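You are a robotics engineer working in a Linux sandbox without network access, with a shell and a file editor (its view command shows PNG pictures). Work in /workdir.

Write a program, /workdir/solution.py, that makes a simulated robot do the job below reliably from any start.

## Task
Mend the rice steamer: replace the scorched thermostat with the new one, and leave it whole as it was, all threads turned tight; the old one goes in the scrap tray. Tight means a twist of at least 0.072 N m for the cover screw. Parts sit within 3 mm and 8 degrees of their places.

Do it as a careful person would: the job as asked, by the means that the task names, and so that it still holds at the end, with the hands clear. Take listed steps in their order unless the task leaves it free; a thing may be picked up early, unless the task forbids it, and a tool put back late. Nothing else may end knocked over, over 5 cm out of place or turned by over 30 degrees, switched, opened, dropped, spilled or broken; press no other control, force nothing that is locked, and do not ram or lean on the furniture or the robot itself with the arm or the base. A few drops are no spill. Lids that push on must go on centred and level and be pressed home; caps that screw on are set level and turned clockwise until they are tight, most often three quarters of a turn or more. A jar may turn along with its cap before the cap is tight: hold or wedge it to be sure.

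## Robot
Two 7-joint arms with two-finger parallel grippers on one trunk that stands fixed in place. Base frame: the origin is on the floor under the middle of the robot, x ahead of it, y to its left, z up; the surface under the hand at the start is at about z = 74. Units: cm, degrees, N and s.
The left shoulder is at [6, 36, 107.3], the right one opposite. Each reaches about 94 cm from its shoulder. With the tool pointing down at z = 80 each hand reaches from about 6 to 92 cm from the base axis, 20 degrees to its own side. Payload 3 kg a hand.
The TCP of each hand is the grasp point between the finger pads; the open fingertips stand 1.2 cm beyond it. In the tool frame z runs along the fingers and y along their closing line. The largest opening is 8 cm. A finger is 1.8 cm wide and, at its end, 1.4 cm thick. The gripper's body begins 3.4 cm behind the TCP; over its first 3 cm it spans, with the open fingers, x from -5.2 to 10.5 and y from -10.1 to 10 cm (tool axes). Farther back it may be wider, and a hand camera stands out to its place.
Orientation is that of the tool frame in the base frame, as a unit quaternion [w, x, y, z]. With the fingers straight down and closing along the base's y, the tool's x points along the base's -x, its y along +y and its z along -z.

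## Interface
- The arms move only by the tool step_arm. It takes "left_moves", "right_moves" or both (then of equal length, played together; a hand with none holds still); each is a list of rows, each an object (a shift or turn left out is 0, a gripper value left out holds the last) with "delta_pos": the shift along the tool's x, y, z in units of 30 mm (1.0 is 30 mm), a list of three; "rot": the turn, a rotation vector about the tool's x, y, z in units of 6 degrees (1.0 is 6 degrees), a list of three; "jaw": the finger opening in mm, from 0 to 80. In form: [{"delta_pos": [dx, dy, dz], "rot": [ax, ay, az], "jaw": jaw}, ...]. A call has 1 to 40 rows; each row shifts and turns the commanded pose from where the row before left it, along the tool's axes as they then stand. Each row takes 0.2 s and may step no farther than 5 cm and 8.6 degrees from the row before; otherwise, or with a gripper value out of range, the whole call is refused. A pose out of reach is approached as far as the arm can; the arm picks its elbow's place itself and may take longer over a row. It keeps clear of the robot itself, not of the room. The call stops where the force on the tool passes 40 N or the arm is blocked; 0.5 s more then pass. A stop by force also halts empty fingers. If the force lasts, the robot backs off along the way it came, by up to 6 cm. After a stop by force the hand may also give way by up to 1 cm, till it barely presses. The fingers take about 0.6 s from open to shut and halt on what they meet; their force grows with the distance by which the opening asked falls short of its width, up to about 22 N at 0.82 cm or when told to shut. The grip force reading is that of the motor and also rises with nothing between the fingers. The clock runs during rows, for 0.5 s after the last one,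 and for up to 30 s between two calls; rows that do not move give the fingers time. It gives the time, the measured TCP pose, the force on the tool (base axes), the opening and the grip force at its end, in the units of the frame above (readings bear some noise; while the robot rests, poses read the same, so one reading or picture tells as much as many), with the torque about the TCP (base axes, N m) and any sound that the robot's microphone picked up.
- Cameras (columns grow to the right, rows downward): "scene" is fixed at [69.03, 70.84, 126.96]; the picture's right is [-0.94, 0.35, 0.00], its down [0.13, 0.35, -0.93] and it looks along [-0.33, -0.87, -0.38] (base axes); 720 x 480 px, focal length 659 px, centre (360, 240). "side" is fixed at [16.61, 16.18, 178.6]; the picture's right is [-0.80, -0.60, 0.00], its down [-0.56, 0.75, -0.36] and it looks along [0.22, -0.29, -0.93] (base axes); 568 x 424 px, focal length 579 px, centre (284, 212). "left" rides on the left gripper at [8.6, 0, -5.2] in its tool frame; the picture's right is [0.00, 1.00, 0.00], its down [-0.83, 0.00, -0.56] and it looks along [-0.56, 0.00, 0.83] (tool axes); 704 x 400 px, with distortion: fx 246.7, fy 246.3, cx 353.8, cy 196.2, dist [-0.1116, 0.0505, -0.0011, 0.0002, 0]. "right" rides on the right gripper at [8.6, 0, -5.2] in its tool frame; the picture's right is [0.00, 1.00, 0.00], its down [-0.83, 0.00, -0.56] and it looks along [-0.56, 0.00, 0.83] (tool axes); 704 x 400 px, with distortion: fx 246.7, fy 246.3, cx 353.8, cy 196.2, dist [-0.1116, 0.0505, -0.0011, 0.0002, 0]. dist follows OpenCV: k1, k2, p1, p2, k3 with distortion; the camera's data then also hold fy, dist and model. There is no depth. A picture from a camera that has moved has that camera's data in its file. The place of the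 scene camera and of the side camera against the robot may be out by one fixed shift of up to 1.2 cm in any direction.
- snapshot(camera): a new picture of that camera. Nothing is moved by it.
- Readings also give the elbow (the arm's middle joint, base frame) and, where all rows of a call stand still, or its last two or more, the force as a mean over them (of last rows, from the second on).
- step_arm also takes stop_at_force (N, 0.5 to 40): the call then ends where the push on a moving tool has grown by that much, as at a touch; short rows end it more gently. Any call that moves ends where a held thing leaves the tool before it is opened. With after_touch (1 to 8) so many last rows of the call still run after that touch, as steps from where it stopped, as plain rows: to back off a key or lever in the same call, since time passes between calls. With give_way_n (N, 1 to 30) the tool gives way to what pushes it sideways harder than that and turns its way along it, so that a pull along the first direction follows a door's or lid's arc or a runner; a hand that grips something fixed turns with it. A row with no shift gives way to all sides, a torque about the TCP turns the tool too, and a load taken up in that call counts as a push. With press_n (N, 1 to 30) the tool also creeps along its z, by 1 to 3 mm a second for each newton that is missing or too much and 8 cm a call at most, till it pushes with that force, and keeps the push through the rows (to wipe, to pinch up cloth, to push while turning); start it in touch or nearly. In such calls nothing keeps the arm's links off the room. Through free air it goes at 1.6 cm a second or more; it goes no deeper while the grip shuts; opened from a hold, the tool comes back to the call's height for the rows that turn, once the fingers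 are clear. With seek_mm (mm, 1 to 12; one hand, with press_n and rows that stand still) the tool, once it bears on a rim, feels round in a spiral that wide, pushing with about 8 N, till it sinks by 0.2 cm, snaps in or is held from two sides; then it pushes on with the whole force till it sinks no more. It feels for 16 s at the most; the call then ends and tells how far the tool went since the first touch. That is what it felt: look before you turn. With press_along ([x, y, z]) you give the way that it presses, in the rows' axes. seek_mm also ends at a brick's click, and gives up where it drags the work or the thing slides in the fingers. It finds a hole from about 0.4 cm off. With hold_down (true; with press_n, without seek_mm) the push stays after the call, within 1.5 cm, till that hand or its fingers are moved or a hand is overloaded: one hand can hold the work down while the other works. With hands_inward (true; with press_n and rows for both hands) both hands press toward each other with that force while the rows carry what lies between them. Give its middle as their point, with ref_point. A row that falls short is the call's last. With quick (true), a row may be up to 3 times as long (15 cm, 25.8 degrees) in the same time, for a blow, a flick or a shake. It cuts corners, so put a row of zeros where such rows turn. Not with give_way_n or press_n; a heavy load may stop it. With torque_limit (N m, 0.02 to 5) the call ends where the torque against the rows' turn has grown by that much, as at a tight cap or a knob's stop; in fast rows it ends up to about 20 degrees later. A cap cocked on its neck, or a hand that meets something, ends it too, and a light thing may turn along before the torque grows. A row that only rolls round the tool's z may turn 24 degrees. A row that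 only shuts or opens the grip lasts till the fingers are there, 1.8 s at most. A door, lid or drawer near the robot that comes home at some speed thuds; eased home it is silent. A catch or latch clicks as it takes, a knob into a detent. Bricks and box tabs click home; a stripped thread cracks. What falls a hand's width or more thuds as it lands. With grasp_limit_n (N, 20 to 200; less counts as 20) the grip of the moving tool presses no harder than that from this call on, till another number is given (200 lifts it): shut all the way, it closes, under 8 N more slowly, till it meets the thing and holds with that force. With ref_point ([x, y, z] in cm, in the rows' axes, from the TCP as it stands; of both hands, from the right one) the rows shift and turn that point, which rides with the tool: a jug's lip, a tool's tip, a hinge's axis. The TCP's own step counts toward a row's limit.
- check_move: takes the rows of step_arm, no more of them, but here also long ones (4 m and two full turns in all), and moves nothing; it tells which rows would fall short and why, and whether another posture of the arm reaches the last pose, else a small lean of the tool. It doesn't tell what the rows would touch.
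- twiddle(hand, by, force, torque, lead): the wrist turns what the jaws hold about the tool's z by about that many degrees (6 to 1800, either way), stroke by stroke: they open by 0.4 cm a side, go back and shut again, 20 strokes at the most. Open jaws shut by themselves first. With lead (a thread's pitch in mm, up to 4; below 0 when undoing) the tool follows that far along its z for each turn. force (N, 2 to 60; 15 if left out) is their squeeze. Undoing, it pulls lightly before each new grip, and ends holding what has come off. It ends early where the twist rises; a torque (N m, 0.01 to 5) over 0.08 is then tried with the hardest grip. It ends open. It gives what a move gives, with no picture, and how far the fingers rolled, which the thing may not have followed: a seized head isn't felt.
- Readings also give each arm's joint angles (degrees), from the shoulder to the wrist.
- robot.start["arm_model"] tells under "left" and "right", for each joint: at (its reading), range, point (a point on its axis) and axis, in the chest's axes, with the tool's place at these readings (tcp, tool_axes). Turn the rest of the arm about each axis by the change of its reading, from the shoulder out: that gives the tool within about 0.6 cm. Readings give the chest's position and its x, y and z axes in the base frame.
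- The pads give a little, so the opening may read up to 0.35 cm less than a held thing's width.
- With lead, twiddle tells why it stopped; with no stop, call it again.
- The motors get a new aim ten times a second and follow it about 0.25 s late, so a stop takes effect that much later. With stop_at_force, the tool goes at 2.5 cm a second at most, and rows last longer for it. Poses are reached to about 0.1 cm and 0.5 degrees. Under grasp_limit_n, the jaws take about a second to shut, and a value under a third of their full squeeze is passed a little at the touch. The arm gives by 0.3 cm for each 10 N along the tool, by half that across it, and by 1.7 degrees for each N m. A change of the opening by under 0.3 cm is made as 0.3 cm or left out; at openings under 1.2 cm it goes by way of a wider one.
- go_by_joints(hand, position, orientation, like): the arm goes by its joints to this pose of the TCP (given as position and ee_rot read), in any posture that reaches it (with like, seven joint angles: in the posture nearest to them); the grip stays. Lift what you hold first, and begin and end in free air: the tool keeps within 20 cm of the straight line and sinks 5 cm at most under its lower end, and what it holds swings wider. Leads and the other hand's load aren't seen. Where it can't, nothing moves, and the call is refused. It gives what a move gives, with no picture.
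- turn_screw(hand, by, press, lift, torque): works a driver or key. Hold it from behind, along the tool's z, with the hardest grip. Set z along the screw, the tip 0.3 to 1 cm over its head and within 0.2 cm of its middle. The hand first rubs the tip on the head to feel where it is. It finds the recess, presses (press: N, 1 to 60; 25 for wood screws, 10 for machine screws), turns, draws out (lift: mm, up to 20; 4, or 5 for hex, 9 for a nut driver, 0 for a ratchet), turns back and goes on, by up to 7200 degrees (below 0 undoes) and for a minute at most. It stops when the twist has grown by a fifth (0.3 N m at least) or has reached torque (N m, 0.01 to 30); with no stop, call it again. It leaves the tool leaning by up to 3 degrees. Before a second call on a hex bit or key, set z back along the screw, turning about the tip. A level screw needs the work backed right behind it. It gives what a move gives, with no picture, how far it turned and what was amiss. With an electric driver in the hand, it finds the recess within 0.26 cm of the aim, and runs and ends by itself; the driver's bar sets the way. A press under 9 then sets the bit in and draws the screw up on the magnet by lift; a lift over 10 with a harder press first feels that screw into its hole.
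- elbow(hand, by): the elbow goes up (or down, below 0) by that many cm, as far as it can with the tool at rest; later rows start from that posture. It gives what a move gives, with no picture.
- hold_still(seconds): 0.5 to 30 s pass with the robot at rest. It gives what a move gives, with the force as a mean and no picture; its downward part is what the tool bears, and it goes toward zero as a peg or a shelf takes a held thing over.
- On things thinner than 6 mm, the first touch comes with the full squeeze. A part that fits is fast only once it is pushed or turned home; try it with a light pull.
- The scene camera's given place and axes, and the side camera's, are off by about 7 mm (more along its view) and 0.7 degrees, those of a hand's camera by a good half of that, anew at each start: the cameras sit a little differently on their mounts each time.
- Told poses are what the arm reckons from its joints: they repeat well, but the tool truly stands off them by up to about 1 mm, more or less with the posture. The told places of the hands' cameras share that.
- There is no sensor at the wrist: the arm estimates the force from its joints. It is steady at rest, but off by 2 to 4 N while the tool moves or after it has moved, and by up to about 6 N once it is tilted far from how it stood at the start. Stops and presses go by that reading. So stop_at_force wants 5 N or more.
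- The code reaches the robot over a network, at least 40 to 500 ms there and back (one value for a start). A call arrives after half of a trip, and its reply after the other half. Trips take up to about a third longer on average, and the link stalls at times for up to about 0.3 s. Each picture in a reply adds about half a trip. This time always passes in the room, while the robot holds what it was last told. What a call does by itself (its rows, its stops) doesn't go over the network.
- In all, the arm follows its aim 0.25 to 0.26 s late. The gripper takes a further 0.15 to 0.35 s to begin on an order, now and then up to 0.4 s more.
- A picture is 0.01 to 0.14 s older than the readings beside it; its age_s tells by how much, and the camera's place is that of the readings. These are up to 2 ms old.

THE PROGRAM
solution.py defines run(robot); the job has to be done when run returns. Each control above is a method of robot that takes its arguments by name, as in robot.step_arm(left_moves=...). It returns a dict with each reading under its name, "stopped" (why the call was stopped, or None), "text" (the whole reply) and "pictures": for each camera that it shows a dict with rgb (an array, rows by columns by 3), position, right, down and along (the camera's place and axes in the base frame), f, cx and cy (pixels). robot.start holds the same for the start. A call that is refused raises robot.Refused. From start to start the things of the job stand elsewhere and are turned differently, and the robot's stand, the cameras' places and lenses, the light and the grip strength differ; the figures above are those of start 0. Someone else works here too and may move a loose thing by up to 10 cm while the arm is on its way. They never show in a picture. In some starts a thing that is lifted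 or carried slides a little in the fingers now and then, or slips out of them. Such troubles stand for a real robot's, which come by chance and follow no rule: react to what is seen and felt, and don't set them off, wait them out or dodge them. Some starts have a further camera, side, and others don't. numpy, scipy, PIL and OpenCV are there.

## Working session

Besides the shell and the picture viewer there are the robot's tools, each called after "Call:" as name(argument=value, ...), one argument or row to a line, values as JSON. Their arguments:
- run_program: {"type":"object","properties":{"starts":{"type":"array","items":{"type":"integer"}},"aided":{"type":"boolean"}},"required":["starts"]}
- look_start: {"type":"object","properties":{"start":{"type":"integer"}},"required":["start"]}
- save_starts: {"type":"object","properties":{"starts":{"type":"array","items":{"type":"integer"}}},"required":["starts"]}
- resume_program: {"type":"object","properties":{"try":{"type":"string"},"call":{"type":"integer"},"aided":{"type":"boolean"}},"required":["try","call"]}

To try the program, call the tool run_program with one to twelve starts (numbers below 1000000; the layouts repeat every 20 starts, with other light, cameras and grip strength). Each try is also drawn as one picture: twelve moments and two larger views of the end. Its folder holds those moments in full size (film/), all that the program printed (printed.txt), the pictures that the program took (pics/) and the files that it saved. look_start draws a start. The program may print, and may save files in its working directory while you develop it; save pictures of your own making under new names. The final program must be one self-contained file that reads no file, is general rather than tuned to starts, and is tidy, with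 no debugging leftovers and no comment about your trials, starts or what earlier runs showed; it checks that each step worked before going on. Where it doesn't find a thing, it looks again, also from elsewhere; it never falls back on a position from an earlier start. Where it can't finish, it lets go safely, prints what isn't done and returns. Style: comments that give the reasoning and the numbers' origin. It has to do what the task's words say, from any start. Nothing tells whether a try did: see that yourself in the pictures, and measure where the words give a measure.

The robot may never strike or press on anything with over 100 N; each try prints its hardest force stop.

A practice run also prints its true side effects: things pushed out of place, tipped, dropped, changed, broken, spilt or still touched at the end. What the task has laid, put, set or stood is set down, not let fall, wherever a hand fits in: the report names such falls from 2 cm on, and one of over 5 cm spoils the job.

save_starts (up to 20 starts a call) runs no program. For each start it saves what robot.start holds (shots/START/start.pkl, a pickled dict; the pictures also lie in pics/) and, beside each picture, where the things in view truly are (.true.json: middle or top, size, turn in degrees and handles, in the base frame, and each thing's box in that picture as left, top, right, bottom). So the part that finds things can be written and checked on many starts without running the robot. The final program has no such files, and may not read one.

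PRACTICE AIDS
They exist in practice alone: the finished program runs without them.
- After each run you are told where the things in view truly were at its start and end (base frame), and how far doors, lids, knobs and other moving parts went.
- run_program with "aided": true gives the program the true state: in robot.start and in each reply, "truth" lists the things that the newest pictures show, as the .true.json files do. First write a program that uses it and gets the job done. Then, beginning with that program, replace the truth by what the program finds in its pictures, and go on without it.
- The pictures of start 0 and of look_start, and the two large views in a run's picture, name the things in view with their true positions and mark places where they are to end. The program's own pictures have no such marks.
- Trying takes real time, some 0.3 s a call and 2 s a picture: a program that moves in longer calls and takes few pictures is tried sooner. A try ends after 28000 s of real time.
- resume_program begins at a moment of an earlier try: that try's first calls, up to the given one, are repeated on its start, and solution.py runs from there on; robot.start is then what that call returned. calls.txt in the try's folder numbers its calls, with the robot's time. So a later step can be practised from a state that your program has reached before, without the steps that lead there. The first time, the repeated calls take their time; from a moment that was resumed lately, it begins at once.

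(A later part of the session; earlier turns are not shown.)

```bash
cd /workdir && sed -n 1,330p src/job.py
```

```text
# ---------------------------------------------------------------- the job
HOVER = 5.5  # from this far above a grip the camera sees the whole thing, past the fingers
SLANT = turn("y", 25) @ DOWN  # with the hand like this its camera looks almost straight down
LEVEL = (1, 1, 0, 0, 0, 5)  # how a thing on a known level may differ from where it was expected
SLIP = (0.4, 0.1, 0.4, 1, 8, 2)  # how a thing may shift between the pads: mostly along them

# The driver changes hands above the steamer, slanted so that both wrists lean to their own side.
MEETING = pose((45, 0, 31), turn("x", 45) @ down(90)) @ inv(BY_SHAFT.tool)

# The lowest corners of the gripper's body, wrist and camera, in the tool frame.
HAND = np.vstack([block((-3.2, 3.2), np.linspace(-10.1, 10.1, 9), (-3.4,)), drum(5.3, -5.0, sides=12),
                  block((7.0, 10.5), (-2.5, 2.5), (-3.4,))])

# Shifts and turns with which a part feels for its seat. The fits leave about 1 mm of play.
FEELERS = [np.array([x, y, 0, 0, 0, yaw]) for x, y, yaw in (
    (0, 0, 0), (0.12, 0, 0), (-0.12, 0, 0), (0, 0.12, 0), (0, -0.12, 0), (0, 0, 0.8), (0, 0, -0.8),
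    (0.27, 0, 0), (-0.27, 0, 0))]


class Stuck(Mishap):
    """What was to be lifted is held fast."""


def persist(step, *args):
    """Every step starts from what the hands hold and see, so it can simply be begun again."""
    for _ in range(3):
        try:
            return step(*args)
        except Mishap as mishap:
            print(f"Trying again: {mishap}.")
    return step(*args)


def lean(axis):
    return np.degrees(np.arccos(min(abs(axis[2]), 1.0)))


class Job:
    def __init__(self, robot):
        self.left, self.right = Arm(robot, "left"), Arm(robot, "right")
        self.steamer = Thing("steamer", STEAMER, 180, 0.55)
        self.cover = Thing("cover", COVER, 180, 0.45, BY_KNOB, pose(1.3 * UP), pose(0.3 * UP))
        self.lever = Thing("lever", LEVER, 360, 0.55, BY_RIB, seat=pose((-3.3, 0, -1.6)))
        self.spring = Thing("spring", SPRING, ROUND, 0.5, BY_COILS, seat=pose(-2.8 * UP))
        self.old = Thing("old thermostat", OLD, ROUND, 0.4, BY_BODY, pose(0.4 * UP), pose(-4.6 * UP))
        self.new = Thing("new thermostat", NEW, ROUND, 0.55, BY_BODY, seat=pose(-4.6 * UP))
        self.driver = Thing("screwdriver", DRIVER, 360, 0.65, BY_SHAFT, pose(0.75 * UP, turn("y", 7)))
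        self.tray = Thing("scrap tray", TRAY, 180, 0.55)
        self.battens = Thing("cover rest", BATTENS, 180, 0.65)
        self.site = None  # the spot on the board under the steamer's middle
        self.driver_place = None  # where the driver was taken from

    # ------------------------------------------------------------ finding things
    def spot(self, arm, thing, radius):
        """One picture: is the thing where it was last seen, or within the radius of there?"""
        view = arm.look()
        if arm.load:
            view.hide(arm.load.shape, view.tool @ arm.hold)
        give = np.multiply(LEVEL, [1, 1, 1, 1, 1, thing.period != ROUND])
        if thing is self.cover:
            give = (1, 1, 0.7, 3, 3, 5)  # it may lie half off its rest
        T, support = refit(view, thing.shape, thing.T, give, thing.sure)
        if support < 0.85:
            yaws = [0] if thing.period == ROUND else range(-thing.period // 2, thing.period // 2, 5)
            fits = (fit([view], thing.shape, guess, give)[:2] for guess in search(view, thing.shape, thing.T, radius, yaws))
            other, better = max(fits, key=lambda result: result[1])
            if better > support + 0.05:
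                T, support = other, better
        if support >= thing.sure:
            thing.T = T
        return support >= thing.sure

    def find(self, arm, thing, radius=13.0):
        """Looks from where the hand is and then, if need be, from other places."""
        if self.spot(arm, thing, radius):
            return
        for shift in ((6, 0), (9, -9), (9, 9), (15, 0)):
            arm.travel(pose(at(thing.p[:2] + shift, 28), SLANT), height=HIGH)
            if self.spot(arm, thing, radius + 5):
                return
        raise Trouble(f"the {thing.name} cannot be found")

    def hover(self, arm, thing, plan):
        """Goes over plan(), a tool pose that depends on where the thing is, until a look from
        there agrees. Things may have been moved while the hand was on its way."""
        self.make_way(arm)
        for _ in range(4):
            arm.travel(raised(plan(), HOVER))
            self.find(arm, thing)
            if near(arm.T, raised(plan(), HOVER), 1.0, 20.0):
                return plan()
        raise Mishap(f"the {thing.name} is not seen twice in the same place")

    def resting(self, thing):
        """The thing's pose once it has come to rest below where it was last seen."""
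        inside = thing.seat is not None and norm((thing.p - self.steamer.p)[:2]) < 9.0
        base = pose((RIM + thing.seat[2, 3]) * UP) if inside else thing.rest
        return pose(at(thing.p, 0), turn("z", heading(thing.T[:3, 0]))) @ base

    # ------------------------------------------------------------ finding room
    def make_way(self, arm):
        (self.left if arm is self.right else self.right).park()

    def room(self, points, but):
        """The least distance from the points to anything that stands on the board, but one."""
        clouds = [carry(self.steamer.T, cloud) for cloud in BULK]
        clouds += [carry(thing.T, thing.cloud) for thing in (self.cover, self.lever, self.new, self.driver, self.tray)
                   if thing is not but and thing.T is not None and thing.p[2] < 5.0]
        # The leaflet stands behind the board's far edge and leans away from it.
        gaps = [np.min(self.site[0] + 15.0 + 0.45 * points[:, 2] - points[:, 0])]
        for cloud in clouds:
            hull, top = cv2.convexHull(cloud[:, :2].astype(np.float32)), cloud[:, 2].max()
            gaps += [max(-cv2.pointPolygonTest(hull, (x, y), True), z - top) for x, y, z in points]
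        return min(gaps)

    def roomiest(self, goals, thing):
        """Of these tool poses, the least turned one that leaves the hand 1.5 cm all round."""
        reach = thing.grip.jaw / 2 + 1.4
        hand = np.vstack([HAND, block((-0.9, 0.9), (-reach, reach), (1.2,))])
        return max(goals, key=lambda T: min(self.room(carry(T, hand), thing), 1.5) - abs(heading(-T[:3, 0])) / 200)

    def free_spot(self, arm):
        """The tool pose that puts the load on the emptiest part of the arm's half of the board."""
        side = 1 if arm is self.left else -1
        points = np.vstack([HAND, carry(arm.hold, arm.load.cloud[::8])])
        goals = [pose(self.site + (x, side * y, 0)) @ arm.load.rest @ inv(arm.hold)
                 for x in range(-11, 8, 2) for y in range(16, 33, 2)]
        return max(goals, key=lambda T: min(self.room(carry(T, points), arm.load), 3.0) + abs(T[1, 3] - self.site[1]) / 10)

    # ------------------------------------------------------------ taking and putting
    def pick(self, arm, thing):
        if arm.load is thing:
            return
        self.make_way(arm)
        arm.jaws(thing.grip.jaw)
        thing.T = self.resting(thing)
        goal = self.hover(arm, thing, lambda: self.roomiest(
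            [T @ thing.grip.tool for T in spins(thing.T, thing.grip.step)], thing))
        self.lift(arm, thing, goal)

    def lift(self, arm, thing, goal):
        """Grips the thing and tries it with a short lift before taking it away."""
        arm.grasp(thing, thing.grip, goal)
        start, force = arm.T, arm.read("wrist_force")[2]
        arm.play(arm.line_rows(start, raised(start, 0.8), 0.3) + STILL)
        # Two rough gauges of the pull: the arm's own estimate, and its sag of 0.03 cm a newton.
        pull = (force - arm.read("wrist_force")[2] + (start[2, 3] + 0.8 - arm.p[2]) / 0.03) / 2
        if pull > 4.0:
            arm.move(start, 0.3)
            arm.release(HOVER)
            raise Stuck(f"the {thing.name} does not come free")
        arm.move(raised(start, 3.0), 1.0)

    def set_down(self, arm, goal):
        """Lowers the load by touch, from 2.5 cm up: one that has swung in the fingers hangs low."""
        self.make_way(arm)
        arm.travel(raised(goal, 2.5))
        for _ in range(3):
            if not arm.touch(raised(goal, -1.5)):
                raise Mishap(f"there is nothing under the {arm.load.name}")
            if arm.p[2] < goal[2, 3] + 0.4:
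                break
        thing = arm.load
        arm.release(HOVER)
        thing.T = self.resting(thing)

    def set_aside(self, arm):
        """Puts the load down on the board, from where it can be gripped afresh."""
        if arm.load is self.cover:
            goal = self.roomiest([T @ self.cover.rest @ inv(arm.hold) for T in spins(self.battens.T, 180)], self.cover)
        elif arm.load is self.driver:
            goal = self.driver_place @ inv(arm.hold)
        else:
            goal = self.free_spot(arm)
        self.set_down(arm, goal)

    def check_hold(self, arm, doubt):
        """Looks how the load sits in the fingers. Changes under `doubt` are the fit's own noise."""
        view, thing = arm.look(), arm.load
        T, support = refit(view, moved(thing.shape, arm.hold), view.tool, SLIP)
        hold = inv(view.tool) @ T @ arm.hold
        if support < 0.45 or lean(hold[:3, 2]) > 5.0:
            self.set_aside(arm)
            raise Mishap(f"the {thing.name} has swung in the fingers")
        if np.abs(carry(hold, thing.cloud) - carry(arm.hold, thing.cloud)).max() > doubt:
            arm.hold = hold

    def seat_goal(self, thing, hold):
        return self.roomiest([T @ inv(hold) for T in spins(self.steamer.T @ thing.seat, thing.period)], thing)

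    def feel_in(self, arm):
        """Lowers the load into its seat. On a pin or a rim it stands 0.7 cm high or more."""
        seat = self.seat_goal(arm.load, arm.hold) @ arm.hold
        arm.move(raised(seat @ inv(arm.hold), 2.5))
        for feeler in FEELERS:
            goal = seat @ nudge(feeler) @ inv(arm.hold)
            arm.move(raised(goal, 1.3), 0.5)
            arm.settle(raised(goal, 1.3))
            if arm.touch(raised(goal, -0.5)) and arm.p[2] < goal[2, 3] + 0.35:
                return True
        return False

    def seat(self, arm):
        thing = arm.load
        if not self.feel_in(arm):
            self.set_aside(arm)
            raise Mishap(f"the {thing.name} does not go into its seat")
        arm.release(HOVER)
        view, placed = arm.look(), self.resting(thing)
        thing.T, support, _ = fit([view], thing.shape, placed, (0.3, 0.3, 0, 0, 0, 2))
        if support < 0.3 or not near(thing.T, placed, 0.35, 4.0):
            raise Mishap(f"the {thing.name} has not stayed in its seat")

    # ------------------------------------------------------------ the driver
    def hand_over(self, giver, taker, grip):
        """The driver lies flat but must be held from behind, so it goes by way of both hands."""
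        giver.travel(MEETING @ inv(giver.hold), height=HIGH)
        taker.travel(MEETING @ grip.tool @ pose(-7.5 * UP), grip.jaw, HIGH)
        T, support = refit(taker.look(), moved(DRIVER, giver.hold), giver.T, SLIP)
        if support < 0.5:
            taker.park()
            if giver is self.right:
                self.set_aside(giver)
            raise Mishap("the screwdriver is not seen in the other hand")
        self.driver.T = T @ giver.hold
        taker.grasp(self.driver, grip, self.driver.T @ grip.tool)
        giver.release(8.0)
        giver.park()

    def fetch_driver(self):
        if self.left.load is self.driver:
            return
        self.pick(self.right, self.driver)
        if self.driver_place is None:
            self.driver_place = self.driver.T
        self.hand_over(self.right, self.left, BY_HANDLE)

    def return_driver(self):
        if self.left.load is self.driver:
            self.hand_over(self.left, self.right, BY_SHAFT)
        self.pick(self.right, self.driver)
        self.set_aside(self.right)
        self.find(self.right, self.driver)
        if not near(self.driver.T, self.driver_place, 2.0, 15.0):
            raise Mishap("the screwdriver has rolled off its place")
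        self.driver_place = None

    def over_screw(self, point, tip, height):
        """The upright tool pose that sets the tip this high over a point of the cover."""
        return raised(pose(carry(self.cover.T, point), down(self.left.yaw)) @ pose(-tip), height)

    def gauge_driver(self, screw):
        """Measures the driver in the left hand. Its black tip shows only against the light
        board, and how far it sticks out is felt on the cover, next to the screw."""
        left = self.left
        left.travel(pose(self.site + (0, 14, HIGH), DOWN), height=HIGH)
        view = left.look()
        T, support = refit(view, moved(DRIVER, left.hold), view.tool, (0.4, 0.1, 0.4, 1, 8, 0))
        left.hold = inv(view.tool) @ T @ left.hold
        if support < 0.5 or lean(left.hold[:3, 0]) > 6.0:
            self.return_driver()
            raise Mishap("the screwdriver sits askew in the fingers")
        self.find(left, self.cover)
        self.cover.T = self.resting(self.cover)
        left.travel(self.over_screw(0.8 * screw, left.hold[:3, 3], 1.5), height=HIGH)
        if not left.touch(raised(left.T, -2.5)):
            raise Mishap("the screwdriver's tip did not meet the cover")
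        left.hold[2, 3] = left.p[2] - self.cover.p[2]
        left.hold = inv(view.tool) @ fit([view], DRIVER, view.tool @ left.hold, (0, 0.3, 0.3, 0, 3, 3))[0]
        left.move(self.over_screw(0.8 * screw, left.hold[:3, 3], 1.3))
        left.move(self.over_screw(screw, left.hold[:3, 3], 1.3))

    def aim(self, screw):
        """Sets the tip over the screw, from one picture of both the driver and the cover: the
        one settles in the fingers and the other creeps with the steamer. Returns the tip."""
        left, view = self.left, self.left.look()
        T, held, _ = fit([view], DRIVER, view.tool @ left.hold, (0, 0.1, 0.1, 0, 1, 1), 5.0)
        view.hide(DRIVER, T)
        cover, seen = refit(view, COVER, self.cover.T, LEVEL)
        if min(held, seen) < 0.4:
            left.move(raised(left.T, 2.0))
            raise Mishap("the screwdriver or the cover has shifted")
        self.cover.T, tip = cover, carry(inv(view.tool), T[:3, 3])
        goal = self.over_screw(screw, tip, max(carry(left.T, tip)[2] - cover[2, 3] - 0.3, 0.7))
        left.move(goal)
        left.settle(goal, 1)
        return tip

    def stroke(self, screw, sense, press, limit):
        """Three quarters of a turn (sense 1 tightens). The first quarter is slow, to let the tip
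        drop into the cross. Returns the tip, and whether the twist passed the limit."""
        left, tip = self.left, self.aim(screw)
        rest = min(abs(left.roll_room()[sense > 0]), 273.0) - 90.0
        rows = [{}] + STILL + left.roll_rows(sense * 90.0, 9.0) + left.roll_rows(sense * rest, 17.0)
        return tip, left.play(rows, press_n=press, torque_limit=limit, ref_point=tip.tolist())

    def depth(self, tip):
        """The tip's height over the cover: near 0.05 in a screw that is home, 0.5 in a free one."""
        return carry(self.left.T, tip)[2] - self.cover.p[2]

    def draw_out(self, tip, sense):
        """Eases the tip off the flanks, where it would cling, lifts it, and winds the wrist back
        by whole quarter turns, so that the tip meets the cross in step again."""
        left = self.left
        back = 90.0 * ((abs(left.roll_room()[sense < 0]) + 5.0) // 90.0)
        left.play(left.roll_rows(-sense * 3.0) + [{}, {"delta_pos": [0, 0, -0.28]}, {}]
                  + left.roll_rows(-sense * back) + STILL, ref_point=tip.tolist())

    def begin_screw(self, screw, sense):
        self.fetch_driver()
        self.gauge_driver(screw)
        self.left.play(self.left.roll_rows(self.left.roll_room()[sense < 0]) + STILL,
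                       ref_point=self.left.hold[:3, 3].tolist())

    def undo(self, screw, least=9):
        """The thread is under six turns long, or eight strokes, and the head rises 0.4 cm. The
        screw stays captive in the cover; once free it wobbles, so the press is eased."""
        self.begin_screw(screw, -1)
        depth = 0.0
        for count in range(1, least + 5):
            tip, _ = self.stroke(screw, -1, 8.0 if depth < 0.35 else 6.0, 0.45)
            depth = self.depth(tip)
            self.draw_out(tip, -1)
            if count >= least and depth > 0.38:
                break

    def feels_tight(self, tip):
        """Turns on in small steps. The twist reading strays by up to 0.3 N m, so 0.4 is asked
```

```bash
cd /workdir && sed -n 330,700p src/job.py; cat dev/hooks.py
```

```text
        """Turns on in small steps. The twist reading strays by up to 0.3 N m, so 0.4 is asked
        for: that is well over 0.072, and short of the 0.7 at which the steamer turns along."""
        left, gap, twists = self.left, self.left.gap, []
        while len(twists) < 15 and left.roll_room()[1] > 0:
            left.play(left.roll_rows(6.0) + STILL, press_n=8.0, ref_point=tip.tolist())
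            twists.append(left.read("torque")[2])
            # A weak grip gives first: the square handle then begins to prise the fingers open.
            if sum(twists[-3:]) > 3 * 0.4 or left.gap > gap + 0.08:
                return True
        return False

    def tighten(self, screw):
        self.begin_screw(screw, 1)
        for _ in range(16):
            tip, stopped = self.stroke(screw, 1, 8.0, 0.35)
            tight, depth = stopped and self.feels_tight(tip), self.depth(tip)
            self.draw_out(tip, 1)
            if tight and depth < 0.25:
                return
            if tight:
                self.undo(screw, 3)
                raise Mishap("a screw binds before it is home")
        raise Mishap("a screw does not come tight")

    # ------------------------------------------------------------ the steps
    def calibrate(self, arm):
        """Feels the height of the cover's knob, then finds how the hand's camera truly sits: only
        the right mount makes views of the cover from all sides agree."""
        self.make_way(arm)
        arm.jaws(0.0)
        knob = RIM + 0.3 + KNOB + 1.2
        goal = self.hover(arm, self.cover, lambda: pose(at(self.cover.p, knob), DOWN))
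        if not arm.touch(raised(goal, -3.0)):
            raise Mishap("the fingers did not meet the cover's knob")
        arm.floor += arm.p[2] - knob
        sign, views = 1 if arm is self.right else -1, []
        for yaw, z, aside in ((0, 22, 0), (-60, 28, 9), (30, 28, -9), (90, 22, 0), (180, 22, 0), (120, 28, -9)):
            arm.travel(pose(at(self.cover.p, z), down(sign * yaw)) @ pose((0, sign * aside, 0)), 8.0)
            views.append(arm.look())
        T = pose(at(self.cover.p, RIM + 0.3), turn("z", heading(self.cover.T[:3, 0])))
        T = fit(views, COVER[:1], T, (1, 1, 0, 0, 0, 0), 12.0, [0.5] * 6)[0]
        T, support, mount = fit(views, COVER, T, (1, 1, 0, 0, 0, 3), 4.0, [0.5] * 6)
        arm.travel(pose(at(self.cover.p, HIGH), DOWN))
        if support < 0.6:
            raise Mishap("the views of the cover do not agree")
        self.cover.T, self.steamer.T, arm.mount = T, T @ inv(self.cover.seat), mount

    def survey(self):
        self.left.park()
        self.right.travel(pose((43, -6, 35), SLANT), height=HIGH)
        self.cover.T = pose((52, 5, RIM + 0.3))  # the search starts in the middle of the hands' reach
        self.find(self.right, self.cover, 25.0)
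        for arm, things in ((self.left, [self.battens]), (self.right, [self.driver, self.tray, self.new])):
            persist(self.calibrate, arm)
            self.site = at(self.steamer.p, 0)
            half = self.site + (-3, 20 if arm is self.left else -20, 0)  # of the board, on this arm's side
            arm.travel(pose(half + (6, 0, 28), SLANT))
            for thing in things:
                thing.T = pose(half) @ thing.rest
                self.find(arm, thing, 20.0)

    def take_off_cover(self):
        try:
            self.pick(self.left, self.cover)
        except Stuck:
            for screw in SCREWS:
                persist(self.undo, screw, 3)
            persist(self.return_driver)
            raise
        if self.cover.p[2] > RIM:
            self.steamer.T = self.resting(self.cover) @ inv(self.cover.seat)
        self.set_aside(self.left)
        self.find(self.left, self.cover)
        for thing in (self.lever, self.old):
            thing.T = self.steamer.T @ thing.seat

    def take_out_lever(self):
        self.pick(self.right, self.lever)
        self.set_aside(self.right)
        self.find(self.right, self.lever)

    def take_out_spring(self):
        """The spring is too fine to see, but sits round the thermostat's collar. It would roll
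        off the board, so the left hand keeps it."""
        left, spring = self.left, self.spring
        self.make_way(left)
        left.jaws(BY_COILS.jaw)
        goal = self.hover(left, self.steamer, lambda: self.seat_goal(spring, inv(BY_COILS.tool)))
        spring.T = goal @ inv(BY_COILS.tool)
        self.lift(left, spring, goal)

    def scrap_old(self):
        right, old = self.right, self.old
        self.pick(right, old)
        goal = self.hover(right, self.tray, lambda: self.roomiest(
            [T @ inv(right.hold) for T in spins(self.tray.T @ old.rest, ROUND)], old))
        self.set_down(right, goal)
        self.find(right, old)
        if norm((old.p - self.tray.p)[:2]) > 3.5:
            raise Mishap("the old thermostat is not in the tray")

    def put_in(self, thing):
        right = self.right
        self.pick(right, thing)
        self.hover(right, self.steamer, lambda: self.seat_goal(thing, right.hold))
        if thing is self.lever:
            self.check_hold(right, 0.3)
        self.seat(right)

    def put_back_spring(self):
        left, spring = self.left, self.spring
        if left.load is not spring:
            self.take_out_spring()
        self.hover(left, self.steamer, lambda: self.seat_goal(spring, left.hold))
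        self.feel_in(left)
        left.release(3.0)
        # A second pinch, across the first, centres it round the collar and shows that it stands.
        spring.T = self.steamer.T @ spring.seat
        goal = spring.T @ pose(R=turn("z", -90)) @ BY_COILS.tool
        left.travel(raised(goal, HOVER))
        left.grasp(spring, BY_COILS, goal)
        left.release(HOVER)

    def put_back_cover(self):
        """The cover hides the steamer from the hand that carries it, so that is measured first."""
        left, cover = self.left, self.cover
        if left.load is not cover:
            self.hover(left, self.steamer, lambda: self.steamer.T @ cover.seat @ BY_KNOB.tool)
            self.pick(left, cover)
        left.travel(raised(self.seat_goal(cover, left.hold), HOVER))
        self.check_hold(left, 0.0)
        self.seat(left)

    def clear_hands(self):
        """Puts down whatever is still held, and takes both hands away."""
        for arm in (self.left, self.right):
            try:
                if arm.load is self.driver:
                    self.return_driver()
                elif arm.load:
                    self.set_aside(arm)
                arm.park()
            except (Trouble, arm.robot.Refused) as trouble:
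                print(f"The {arm.side} hand is not clear: {trouble}.")


def run(robot):
    job = Job(robot)
    steps = [("find the things on the board", job.survey),
             ("undo the first screw", job.undo, SCREWS[0]),
             ("undo the second screw", job.undo, SCREWS[1]),
             ("lay the screwdriver down", job.return_driver),
             ("take off the cover", job.take_off_cover),
             ("take out the lever", job.take_out_lever),
             ("take out the spring", job.take_out_spring),
             ("put the old thermostat in the tray", job.scrap_old),
             ("seat the new thermostat", job.put_in, job.new),
             ("put back the spring", job.put_back_spring),
             ("put back the lever", job.put_in, job.lever),
             ("put back the cover", job.put_back_cover),
             ("tighten the first screw", job.tighten, SCREWS[0]),
             ("tighten the second screw", job.tighten, SCREWS[1]),
             ("put back the screwdriver", job.return_driver)]
    try:
        while steps:
            persist(*steps[0][1:])
            steps.pop(0)
        print("The steamer is mended.")
    except (Trouble, robot.Refused) as trouble:
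        print(f"Stopped: {trouble}. Not done: {'; '.join(step[0] for step in steps)}.")
    job.clear_hands()


# ======== development hooks: logging only ========
import pickle, sys, time, traceback, builtins
np.set_printoptions(precision=2, suppress=True, linewidth=250)
_log = open('log.txt', 'w'); _S = {'t': 0, 'n': 0, 'truth': {}, 'tag': '', 'job': None, 'elbow': 99}
def L(*a):
    builtins.print('%5.0f' % _S['t'], *a, file=_log); _log.flush()
def print(*a):
    L('PRINT', *a); builtins.print(*a)
KEYS = {'steamer': 'upturned', 'cover': 'bottom cover', 'lever': 'lever', 'spring': 'spring', 'old thermostat': 'scorched', 'new thermostat': 'new th', 'screwdriver': 'driver', 'scrap tray': 'scrap tray'}
def _note(r):
    if 'time_s' in r: _S['t'] = r['time_s']
    _S['now'] = [t for t in r.get('truth') or [] if 'centre' in t]
def _tr(key): return [t for t in _S.get('now', []) if key in t['name']]
def _show(*keys): return ' ; '.join('%s %s y%s t%s' % (k[:6], t['centre'], t['yaw'], t['tilt']) for k in keys for t in _tr(k))
def _P(T): return '%s y%.1f l%.1f' % (T[:3, 3], heading(T[:3, 0]), lean(T[:3, 2]))
def _who():
    return '/'.join([f.name for f in traceback.extract_stack()[:-2] if not f.name.startswith(('_', '<')) and f.name not in ('persist', 'run', 'go', 'play', 'look', 'refit')][-3:])
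_play = Arm.play
def _play2(self, rows, **o):
    try: return _play(self, rows, **o)
    finally:
        r = self.reply; _note(r); e = self.read('elbow')[0]; _S['elbow'] = min(_S['elbow'], e)
        keys = [KEYS[self.load.name]] if self.load and self.load.name != 'screwdriver' else ['screw'] if 'press_n' in o else []
        L('   ', self.side[0], _who(), 'n%d' % len(rows), self.p, 'y%.1f' % self.yaw, 'F', self.read('wrist_force'), 'Tz', self.read('torque')[2], 'gap', self.gap, 'J7', self.read('joint angles')[6], 'ELBOW %.0f' % e if e < -2 else '', _show(*keys), ('STOP ' + r['stopped'][:110]) if r['stopped'] else '')
Arm.play = _play2
def _look(self):
    r = self.robot.snapshot(camera=self.side); _note(r); picture = r['pictures'][self.side]
    v = View(picture, self.lens_pose(picture) @ inv(self.seat), self.seat, self.mount, self.gap)
    _S['n'] += 1; pic = dict(picture); pic['png'] = cv2.imencode('.png', pic.pop('rgb'))[1]; job = _S['job']
    tag = 'v%03d_%s_%s_%s' % (_S['n'], self.side[0], _S['tag'], _who().split('/')[-1])
    pickle.dump({'pic': pic, 'side': self.side, 'tool': v.tool, 'seat': self.seat, 'mount': self.mount, 'gap': self.gap, 'floor': self.floor, 'hold': self.hold, 'load': self.load and self.load.name, 'truth': r.get('truth'),
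                 'things': {k: t.T for k, t in vars(job).items() if isinstance(t, Thing)}}, open(tag + '.pkl', 'wb'))
    L('   LOOK', tag, 'drift %.3f' % norm(v.tool[:3, 3] - self.p))
    return v
Arm.look = _look
_fit = fit
def fit(views, shape, T, give, *a):
    out = _fit(views, shape, T, give, *a); w = _who()
    if 'spot' not in w: L('   FIT', w, _P(out[0]), 'q %.2f' % out[1], 'd', (inv(T) @ out[0])[:3, 3], rotvec((inv(T) @ out[0])[:3, :3]), out[2] if len(views) > 1 else '')
    else: _S.setdefault('qs', []).append(round(float(out[1]), 2))
    return out
_spot = Job.spot
def _spot2(self, arm, thing, radius):
    T0 = thing.T; _S['qs'] = []; t = time.process_time(); ok = _spot(self, arm, thing, radius)
    L('  SPOT' if ok else '  MISS', thing.name, _P(thing.T), 'moved %.2f' % norm(thing.p - T0[:3, 3]), _S['qs'], '%.1fs' % (time.process_time() - t), _show(KEYS.get(thing.name, '?')))
    return ok
Job.spot = _spot2
_aim = Job.aim
def _aim2(self, screw):
    tip = _aim(self, screw); L('  AIM tip', tip, 'screw', carry(self.cover.T, screw), 'cover yaw %.1f' % heading(self.cover.T[:3, 0])); return tip
Job.aim = _aim2
_depth = Job.depth
def _depth2(self, tip):
    d = _depth(self, tip); L('  DEPTH %.2f' % d); return d
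Job.depth = _depth2
_persist = persist
def persist(step, *args):
    _S['job'] = step.__self__; _S['tag'] = step.__name__.replace('_', '-')
    L('STEP', step.__name__, [getattr(a, 'name', getattr(a, 'side', a)) for a in args], 'floors', step.__self__.left.floor, step.__self__.right.floor)
    return _persist(step, *args)
_run = run
def run(robot):
    _note(robot.start)
    try: _run(robot)
    except Exception:
        L(traceback.format_exc()); builtins.print(traceback.format_exc()[-900:])
    L('END elbow', _S['elbow'])
```

```bash
cd /workdir && ls runs | tail -5; ls runs/*024*; ls runs/*024*/* | head -60; ls dev; cat dev/eng.py; cat dev/pk.py
```

```text
022_start9
023_start2
023_start9
024_start2
024_start7
runs/024_start2:
calls.txt
film
film.png
log.txt
pics
printed.txt
solution.py
v001_r_survey_spot.pkl
v002_l_calibrate_spot.pkl
v003_l_calibrate_calibrate.pkl
v004_l_calibrate_calibrate.pkl
v005_l_calibrate_calibrate.pkl
v006_l_calibrate_calibrate.pkl
v007_l_calibrate_calibrate.pkl
v008_l_calibrate_calibrate.pkl
v009_l_calibrate_spot.pkl
v010_r_calibrate_spot.pkl
v011_r_calibrate_calibrate.pkl
v012_r_calibrate_calibrate.pkl
v013_r_calibrate_calibrate.pkl
v014_r_calibrate_calibrate.pkl
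v015_r_calibrate_calibrate.pkl
v016_r_calibrate_calibrate.pkl
v017_r_calibrate_spot.pkl
v018_r_calibrate_spot.pkl
v019_r_calibrate_spot.pkl
v020_r_undo_spot.pkl
v021_l_undo_hand_over.pkl
v022_l_undo_gauge_driver.pkl
v023_l_undo_spot.pkl

runs/024_start7:
calls.txt
film
film.png
log.txt
pics
printed.txt
solution.py
v001_r_survey_spot.pkl
v002_l_calibrate_spot.pkl
v003_l_calibrate_calibrate.pkl
v004_l_calibrate_calibrate.pkl
v005_l_calibrate_calibrate.pkl
v006_l_calibrate_calibrate.pkl
v007_l_calibrate_calibrate.pkl
v008_l_calibrate_calibrate.pkl
v009_l_calibrate_spot.pkl
v010_r_calibrate_spot.pkl
v011_r_calibrate_calibrate.pkl
v012_r_calibrate_spot.pkl
v013_r_calibrate_calibrate.pkl
v014_r_calibrate_spot.pkl
v015_r_calibrate_calibrate.pkl
v016_r_calibrate_spot.pkl
v017_r_calibrate_calibrate.pkl
v018_r_calibrate_spot.pkl
v019_l_calibrate_spot.pkl
v020_l_calibrate_spot.pkl
v021_l_calibrate_spot.pkl
v022_l_calibrate_calibrate.pkl
v023_l_calibrate_calibrate.pkl
v024_l_calibrate_calibrate.pkl
v025_l_calibrate_calibrate.pkl
v026_l_calibrate_calibrate.pkl
v027_l_calibrate_calibrate.pkl
v028_l_calibrate_spot.pkl
v029_r_calibrate_spot.pkl
v030_r_calibrate_spot.pkl
v031_r_calibrate_spot.pkl
v032_r_calibrate_spot.pkl
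v033_r_calibrate_spot.pkl
v034_l_calibrate_spot.pkl
v035_l_calibrate_spot.pkl
v036_l_calibrate_spot.pkl
v037_l_calibrate_spot.pkl
v038_l_calibrate_calibrate.pkl
v039_l_calibrate_calibrate.pkl
v040_l_calibrate_calibrate.pkl
v041_l_calibrate_calibrate.pkl
v042_l_calibrate_calibrate.pkl
v043_l_calibrate_calibrate.pkl
v044_l_calibrate_spot.pkl
v045_r_calibrate_spot.pkl
v046_r_calibrate_spot.pkl
v047_r_calibrate_spot.pkl
v048_r_calibrate_spot.pkl
v049_r_calibrate_spot.pkl
v050_l_calibrate_spot.pkl
v051_l_calibrate_spot.pkl
v052_l_calibrate_spot.pkl
v053_l_calibrate_calibrate.pkl
v054_l_calibrate_calibrate.pkl
v055_l_calibrate_calibrate.pkl
v056_l_calibrate_calibrate.pkl
v057_l_calibrate_calibrate.pkl
v058_l_calibrate_calibrate.pkl
v059_l_calibrate_spot.pkl
v060_r_calibrate_spot.pkl
v061_r_calibrate_spot.pkl
v062_r_calibrate_spot.pkl
v063_r_calibrate_spot.pkl
runs/024_start2/calls.txt
runs/024_start2/film.png
runs/024_start2/log.txt
runs/024_start2/printed.txt
runs/024_start2/solution.py
runs/024_start2/v001_r_survey_spot.pkl
runs/024_start2/v002_l_calibrate_spot.pkl
runs/024_start2/v003_l_calibrate_calibrate.pkl
runs/024_start2/v004_l_calibrate_calibrate.pkl
runs/024_start2/v005_l_calibrate_calibrate.pkl
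runs/024_start2/v006_l_calibrate_calibrate.pkl
runs/024_start2/v007_l_calibrate_calibrate.pkl
runs/024_start2/v008_l_calibrate_calibrate.pkl
runs/024_start2/v009_l_calibrate_spot.pkl
runs/024_start2/v010_r_calibrate_spot.pkl
runs/024_start2/v011_r_calibrate_calibrate.pkl
runs/024_start2/v012_r_calibrate_calibrate.pkl
runs/024_start2/v013_r_calibrate_calibrate.pkl
runs/024_start2/v014_r_calibrate_calibrate.pkl
runs/024_start2/v015_r_calibrate_calibrate.pkl
runs/024_start2/v016_r_calibrate_calibrate.pkl
runs/024_start2/v017_r_calibrate_spot.pkl
runs/024_start2/v018_r_calibrate_spot.pkl
runs/024_start2/v019_r_calibrate_spot.pkl
runs/024_start2/v020_r_undo_spot.pkl
runs/024_start2/v021_l_undo_hand_over.pkl
runs/024_start2/v022_l_undo_gauge_driver.pkl
runs/024_start2/v023_l_undo_spot.pkl
runs/024_start7/calls.txt
runs/024_start7/film.png
runs/024_start7/log.txt
runs/024_start7/printed.txt
runs/024_start7/solution.py
runs/024_start7/v001_r_survey_spot.pkl
runs/024_start7/v002_l_calibrate_spot.pkl
runs/024_start7/v003_l_calibrate_calibrate.pkl
runs/024_start7/v004_l_calibrate_calibrate.pkl
runs/024_start7/v005_l_calibrate_calibrate.pkl
runs/024_start7/v006_l_calibrate_calibrate.pkl
runs/024_start7/v007_l_calibrate_calibrate.pkl
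runs/024_start7/v008_l_calibrate_calibrate.pkl
runs/024_start7/v009_l_calibrate_spot.pkl
runs/024_start7/v010_r_calibrate_spot.pkl
runs/024_start7/v011_r_calibrate_calibrate.pkl
runs/024_start7/v012_r_calibrate_spot.pkl
runs/024_start7/v013_r_calibrate_calibrate.pkl
runs/024_start7/v014_r_calibrate_spot.pkl
runs/024_start7/v015_r_calibrate_calibrate.pkl
runs/024_start7/v016_r_calibrate_spot.pkl
runs/024_start7/v017_r_calibrate_calibrate.pkl
runs/024_start7/v018_r_calibrate_spot.pkl
runs/024_start7/v019_l_calibrate_spot.pkl
runs/024_start7/v020_l_calibrate_spot.pkl
runs/024_start7/v021_l_calibrate_spot.pkl
runs/024_start7/v022_l_calibrate_calibrate.pkl
runs/024_start7/v023_l_calibrate_calibrate.pkl
runs/024_start7/v024_l_calibrate_calibrate.pkl
runs/024_start7/v025_l_calibrate_calibrate.pkl
runs/024_start7/v026_l_calibrate_calibrate.pkl
runs/024_start7/v027_l_calibrate_calibrate.pkl
brief.py
calall.py
cam.py
crop.py
eng.py
hooks.py
lib0.py
mont.py
mounts.pkl
pk.py
skel.py
t1.py
t_bat.py
t_fine.py
t_hand.py
t_over.py
import sys; sys.path.insert(0,'/workdir/dev')
from pk import *
import os
for f in ('arm','see','things'):
    if os.path.exists('/workdir/src/%s.py'%f): exec(open('/workdir/src/%s.py'%f).read())
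np.set_printoptions(precision=2,suppress=True,linewidth=200)
def mk(d,mount=np.zeros(6)): return View(d['pic'],pose(d['p'],d['R']),d['gap'],np.array(mount,float))
def draw(v,thing,T,scale=2,crop=None,reach=2.5,mask=False):
    im=cv2.resize(np.clip(v.rgb,0,255).astype(np.uint8),None,fx=scale,fy=scale,interpolation=cv2.INTER_CUBIC)
    if mask:
        m=cv2.resize(v.clear,None,fx=scale,fy=scale,interpolation=cv2.INTER_NEAREST); im[m==0]=im[m==0]*[1,0.6,1]
    pts,n,uv,trust,w=v.edges(thing,T,reach); P=v.pixels(carry(T,pts)) if len(pts) else np.zeros((0,2))
    for a,b,t in zip(P,uv,trust):
        ok=t>0.5 and np.linalg.norm(a-b)<1
        q=np.round((a+0.5)*scale-0.5).astype(int); cv2.circle(im,tuple(map(int,q)),1 if scale>2 else 0,(0,255,255) if ok else (255,0,255),-1)
    if crop:
        c=(v.pixels(T[:3,3]) if not len(P) else (P.min(0)+P.max(0))/2)*scale; w,h=crop
        im=cv2.getRectSubPix(im,(int(w*scale),int(h*scale)),(float(round(c[0])),float(round(c[1]))))
    return im
def top(v,c,half,cell,grid=1):
    g,im,ok=v.from_above(np.array(c,float),half,cell); im=np.clip(im,0,255).astype(np.uint8)[::-1].copy(); n=im.shape[0]
    if grid:
        for x in np.arange(-int(half/grid)*grid,half,grid):
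            for y in np.arange(-int(half/grid)*grid,half,grid):
                cv2.circle(im,(int(round((x+half)/cell)),n-1-int(round((y+half)/cell))),2 if abs(x)<1e-6 or abs(y)<1e-6 else 1,(0,255,255),-1)
    return im
import pickle
MOUNTS=pickle.load(open('/workdir/dev/mounts.pkl','rb')) if os.path.exists('/workdir/dev/mounts.pkl') else {}
def cal(s,pat,run='022'):
    D=views(s,pat,run)
    for d in D: d['v']=mk(d,MOUNTS[s,d['side'][0]][0])
    return D
def measure(pairs,piece,free=(1,1,1,1,0),others=(),tie=True,reach=4):
    """pairs: (view,T); fits shift xyz and x/y scale of one piece"""
    c=piece.cloud.mean(0); x=np.zeros(5); free=np.array(free,bool)
    def warp(P,x): return (P-c)*[1+x[3],1+(x[3] if tie else x[4]),1]+c+x[:3]
    def unwarp(P,x): return (P-c-x[:3])/[1+x[3],1+(x[3] if tie else x[4]),1]+c
    for span in np.geomspace(reach,2,5):
        pc=piece._replace(cloud=warp(piece.cloud,x)); F=[v.edges([pc,*[o._replace(tint=None) for o in others]],T,span) for v,T in pairs]
        base=[unwarp(f[0],x) for f in F]; w=np.concatenate([f[3] for f in F])
        def res(z):
            y=x.copy(); y[free]=z
            return np.concatenate([np.sum((v.pixels(carry(T,warp(b,y)))-f[2])*f[1],1) for (v,T),f,b in zip(pairs,F,base) if len(b)])*np.sqrt(w)
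        r=least_squares(res,x[free],loss='cauchy',f_scale=span/3); x[free]=r.x
    P=warp(piece.cloud,x); lo,hi=P.min(0),P.max(0)
    return 'c %s half %s q %.2f'%(np.round((lo+hi)/2,2),np.round((hi-lo)/2,2),np.mean(w*(np.abs(r.fun)<1)))
def plane(v,T,xr,yr,cell,grid=1):
    xs=np.arange(xr[0],xr[1],cell); ys=np.arange(yr[1],yr[0],-cell); X,Y=np.meshgrid(xs,ys)
    im=np.clip(v.sample(v.rgb,v.pixels(carry(T,np.stack([X,Y,0*X],-1)))),0,255).astype(np.uint8)
    for x in np.arange(np.ceil(xr[0]),xr[1],grid):
        for y in np.arange(np.ceil(yr[0]),yr[1],grid):
            cv2.circle(im,(int(round((x-xr[0])/cell)),int(round((yr[1]-y)/cell))),2 if abs(x)<1e-6 or abs(y)<1e-6 else 1,(0,255,255),-1)
    return im
def truthpose(d,name):
    t=tr(d,name)
    if t is None: return None
    c=np.array(t['centre']); Z=turn('z',t['yaw']+90)
    if name=='driver': return pose(at(c+Z@[0,-4.9,0],75.95),Z@turn('z',-90)@turn('y',7))
    if name=='scrap tray': return pose(at(c,75.2),turn('z',t['yaw']))
    if name in('new th','scorched'): return pose(at(c,min((75.2,75.6,85.2,c[2]-1.95),key=lambda z:abs(z-c[2]+1.95)-0.12*(z!=c[2]-1.95))))
    if name=='lever': return pose(c-[0,0,.6],Z)
    if name=='bottom cover': return pose(c-[0,0,.6],Z)
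    if name=='upturned': return pose(at(c+Z@[1.05,0,0],89.8),Z)
_off={}
def armoff(s,h):
    if (s,h) not in _off: _off[s,h]=at(MOUNTS[s,h][1][:2,3]-np.array(tr(views(s,h+'_cal0')[0],'bottom cover')['centre'][:2]),0)
    return _off[s,h]
def score(thing,pairs):
    tot=0;n=0
    for v,T in pairs:
        p,nn,uv,t,w=v.edges(thing,T,3)
        if len(p): tot+=np.sum(t*w*np.exp(-np.sum((v.pixels(carry(T,p))-uv)**2,1)/1.5)); n+=w.sum()
    return tot/n
def tune(make,x,pairs,give=None,steps=(0.1,0.05,0.025),rounds=2):
    x=np.array(x,float); pairs=list(pairs)
    for st in steps:
      for _ in range(rounds):
        if give is not None: pairs=[(v,fit([v],make(x),T,g,3)[0]) for (v,T),g in zip(pairs,give)]
        best=score(make(x),pairs)
        for i in range(len(x)):
            for sg in (1,-1):
                y=x.copy(); y[i]+=sg*st; sc=score(make(y),pairs)
                if sc>best: best,x=sc,y; break
    return x,best,pairs
import pickle, glob, cv2, numpy as np, os
def loadpk(f):
    d=pickle.load(open(f,'rb')); pic=d['pic']; pic['rgb']=cv2.imdecode(pic.pop('png'),cv2.IMREAD_COLOR); d['file']=f; d['tag']=os.path.basename(f)[:-4]
    return d
def views(start,pat,run='022'):
    return [loadpk(f) for f in sorted(glob.glob('/workdir/runs/%s_start%d/v*_%s.pkl'%(run,start,pat)))]
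def tr(d,name):
    o=[t for t in d['truth'] or [] if name in t['name'] and 'centre' in t]
    return o[0] if o else None
def sheet(ims,cols,out,scale=1,labels=None):
    h=max(i.shape[0] for i in ims); w=max(i.shape[1] for i in ims); rows=-(-len(ims)//cols)
    M=np.zeros((rows*h,cols*w,3),np.uint8)
    for k,i in enumerate(ims):
        if i.ndim==2: i=np.dstack([i]*3)
        i=np.ascontiguousarray(np.clip(i,0,255).astype(np.uint8))
        if labels: cv2.putText(i,str(labels[k]),(4,14),0,0.45/scale if scale<1 else 0.45,(0,0,255),1)
        M[k//cols*h:k//cols*h+i.shape[0],k%cols*w:k%cols*w+i.shape[1]]=i
    if scale!=1: M=cv2.resize(M,None,fx=scale,fy=scale,interpolation=cv2.INTER_AREA if scale<1 else cv2.INTER_CUBIC)
    cv2.imwrite(out,M[:,:,::-1])
```

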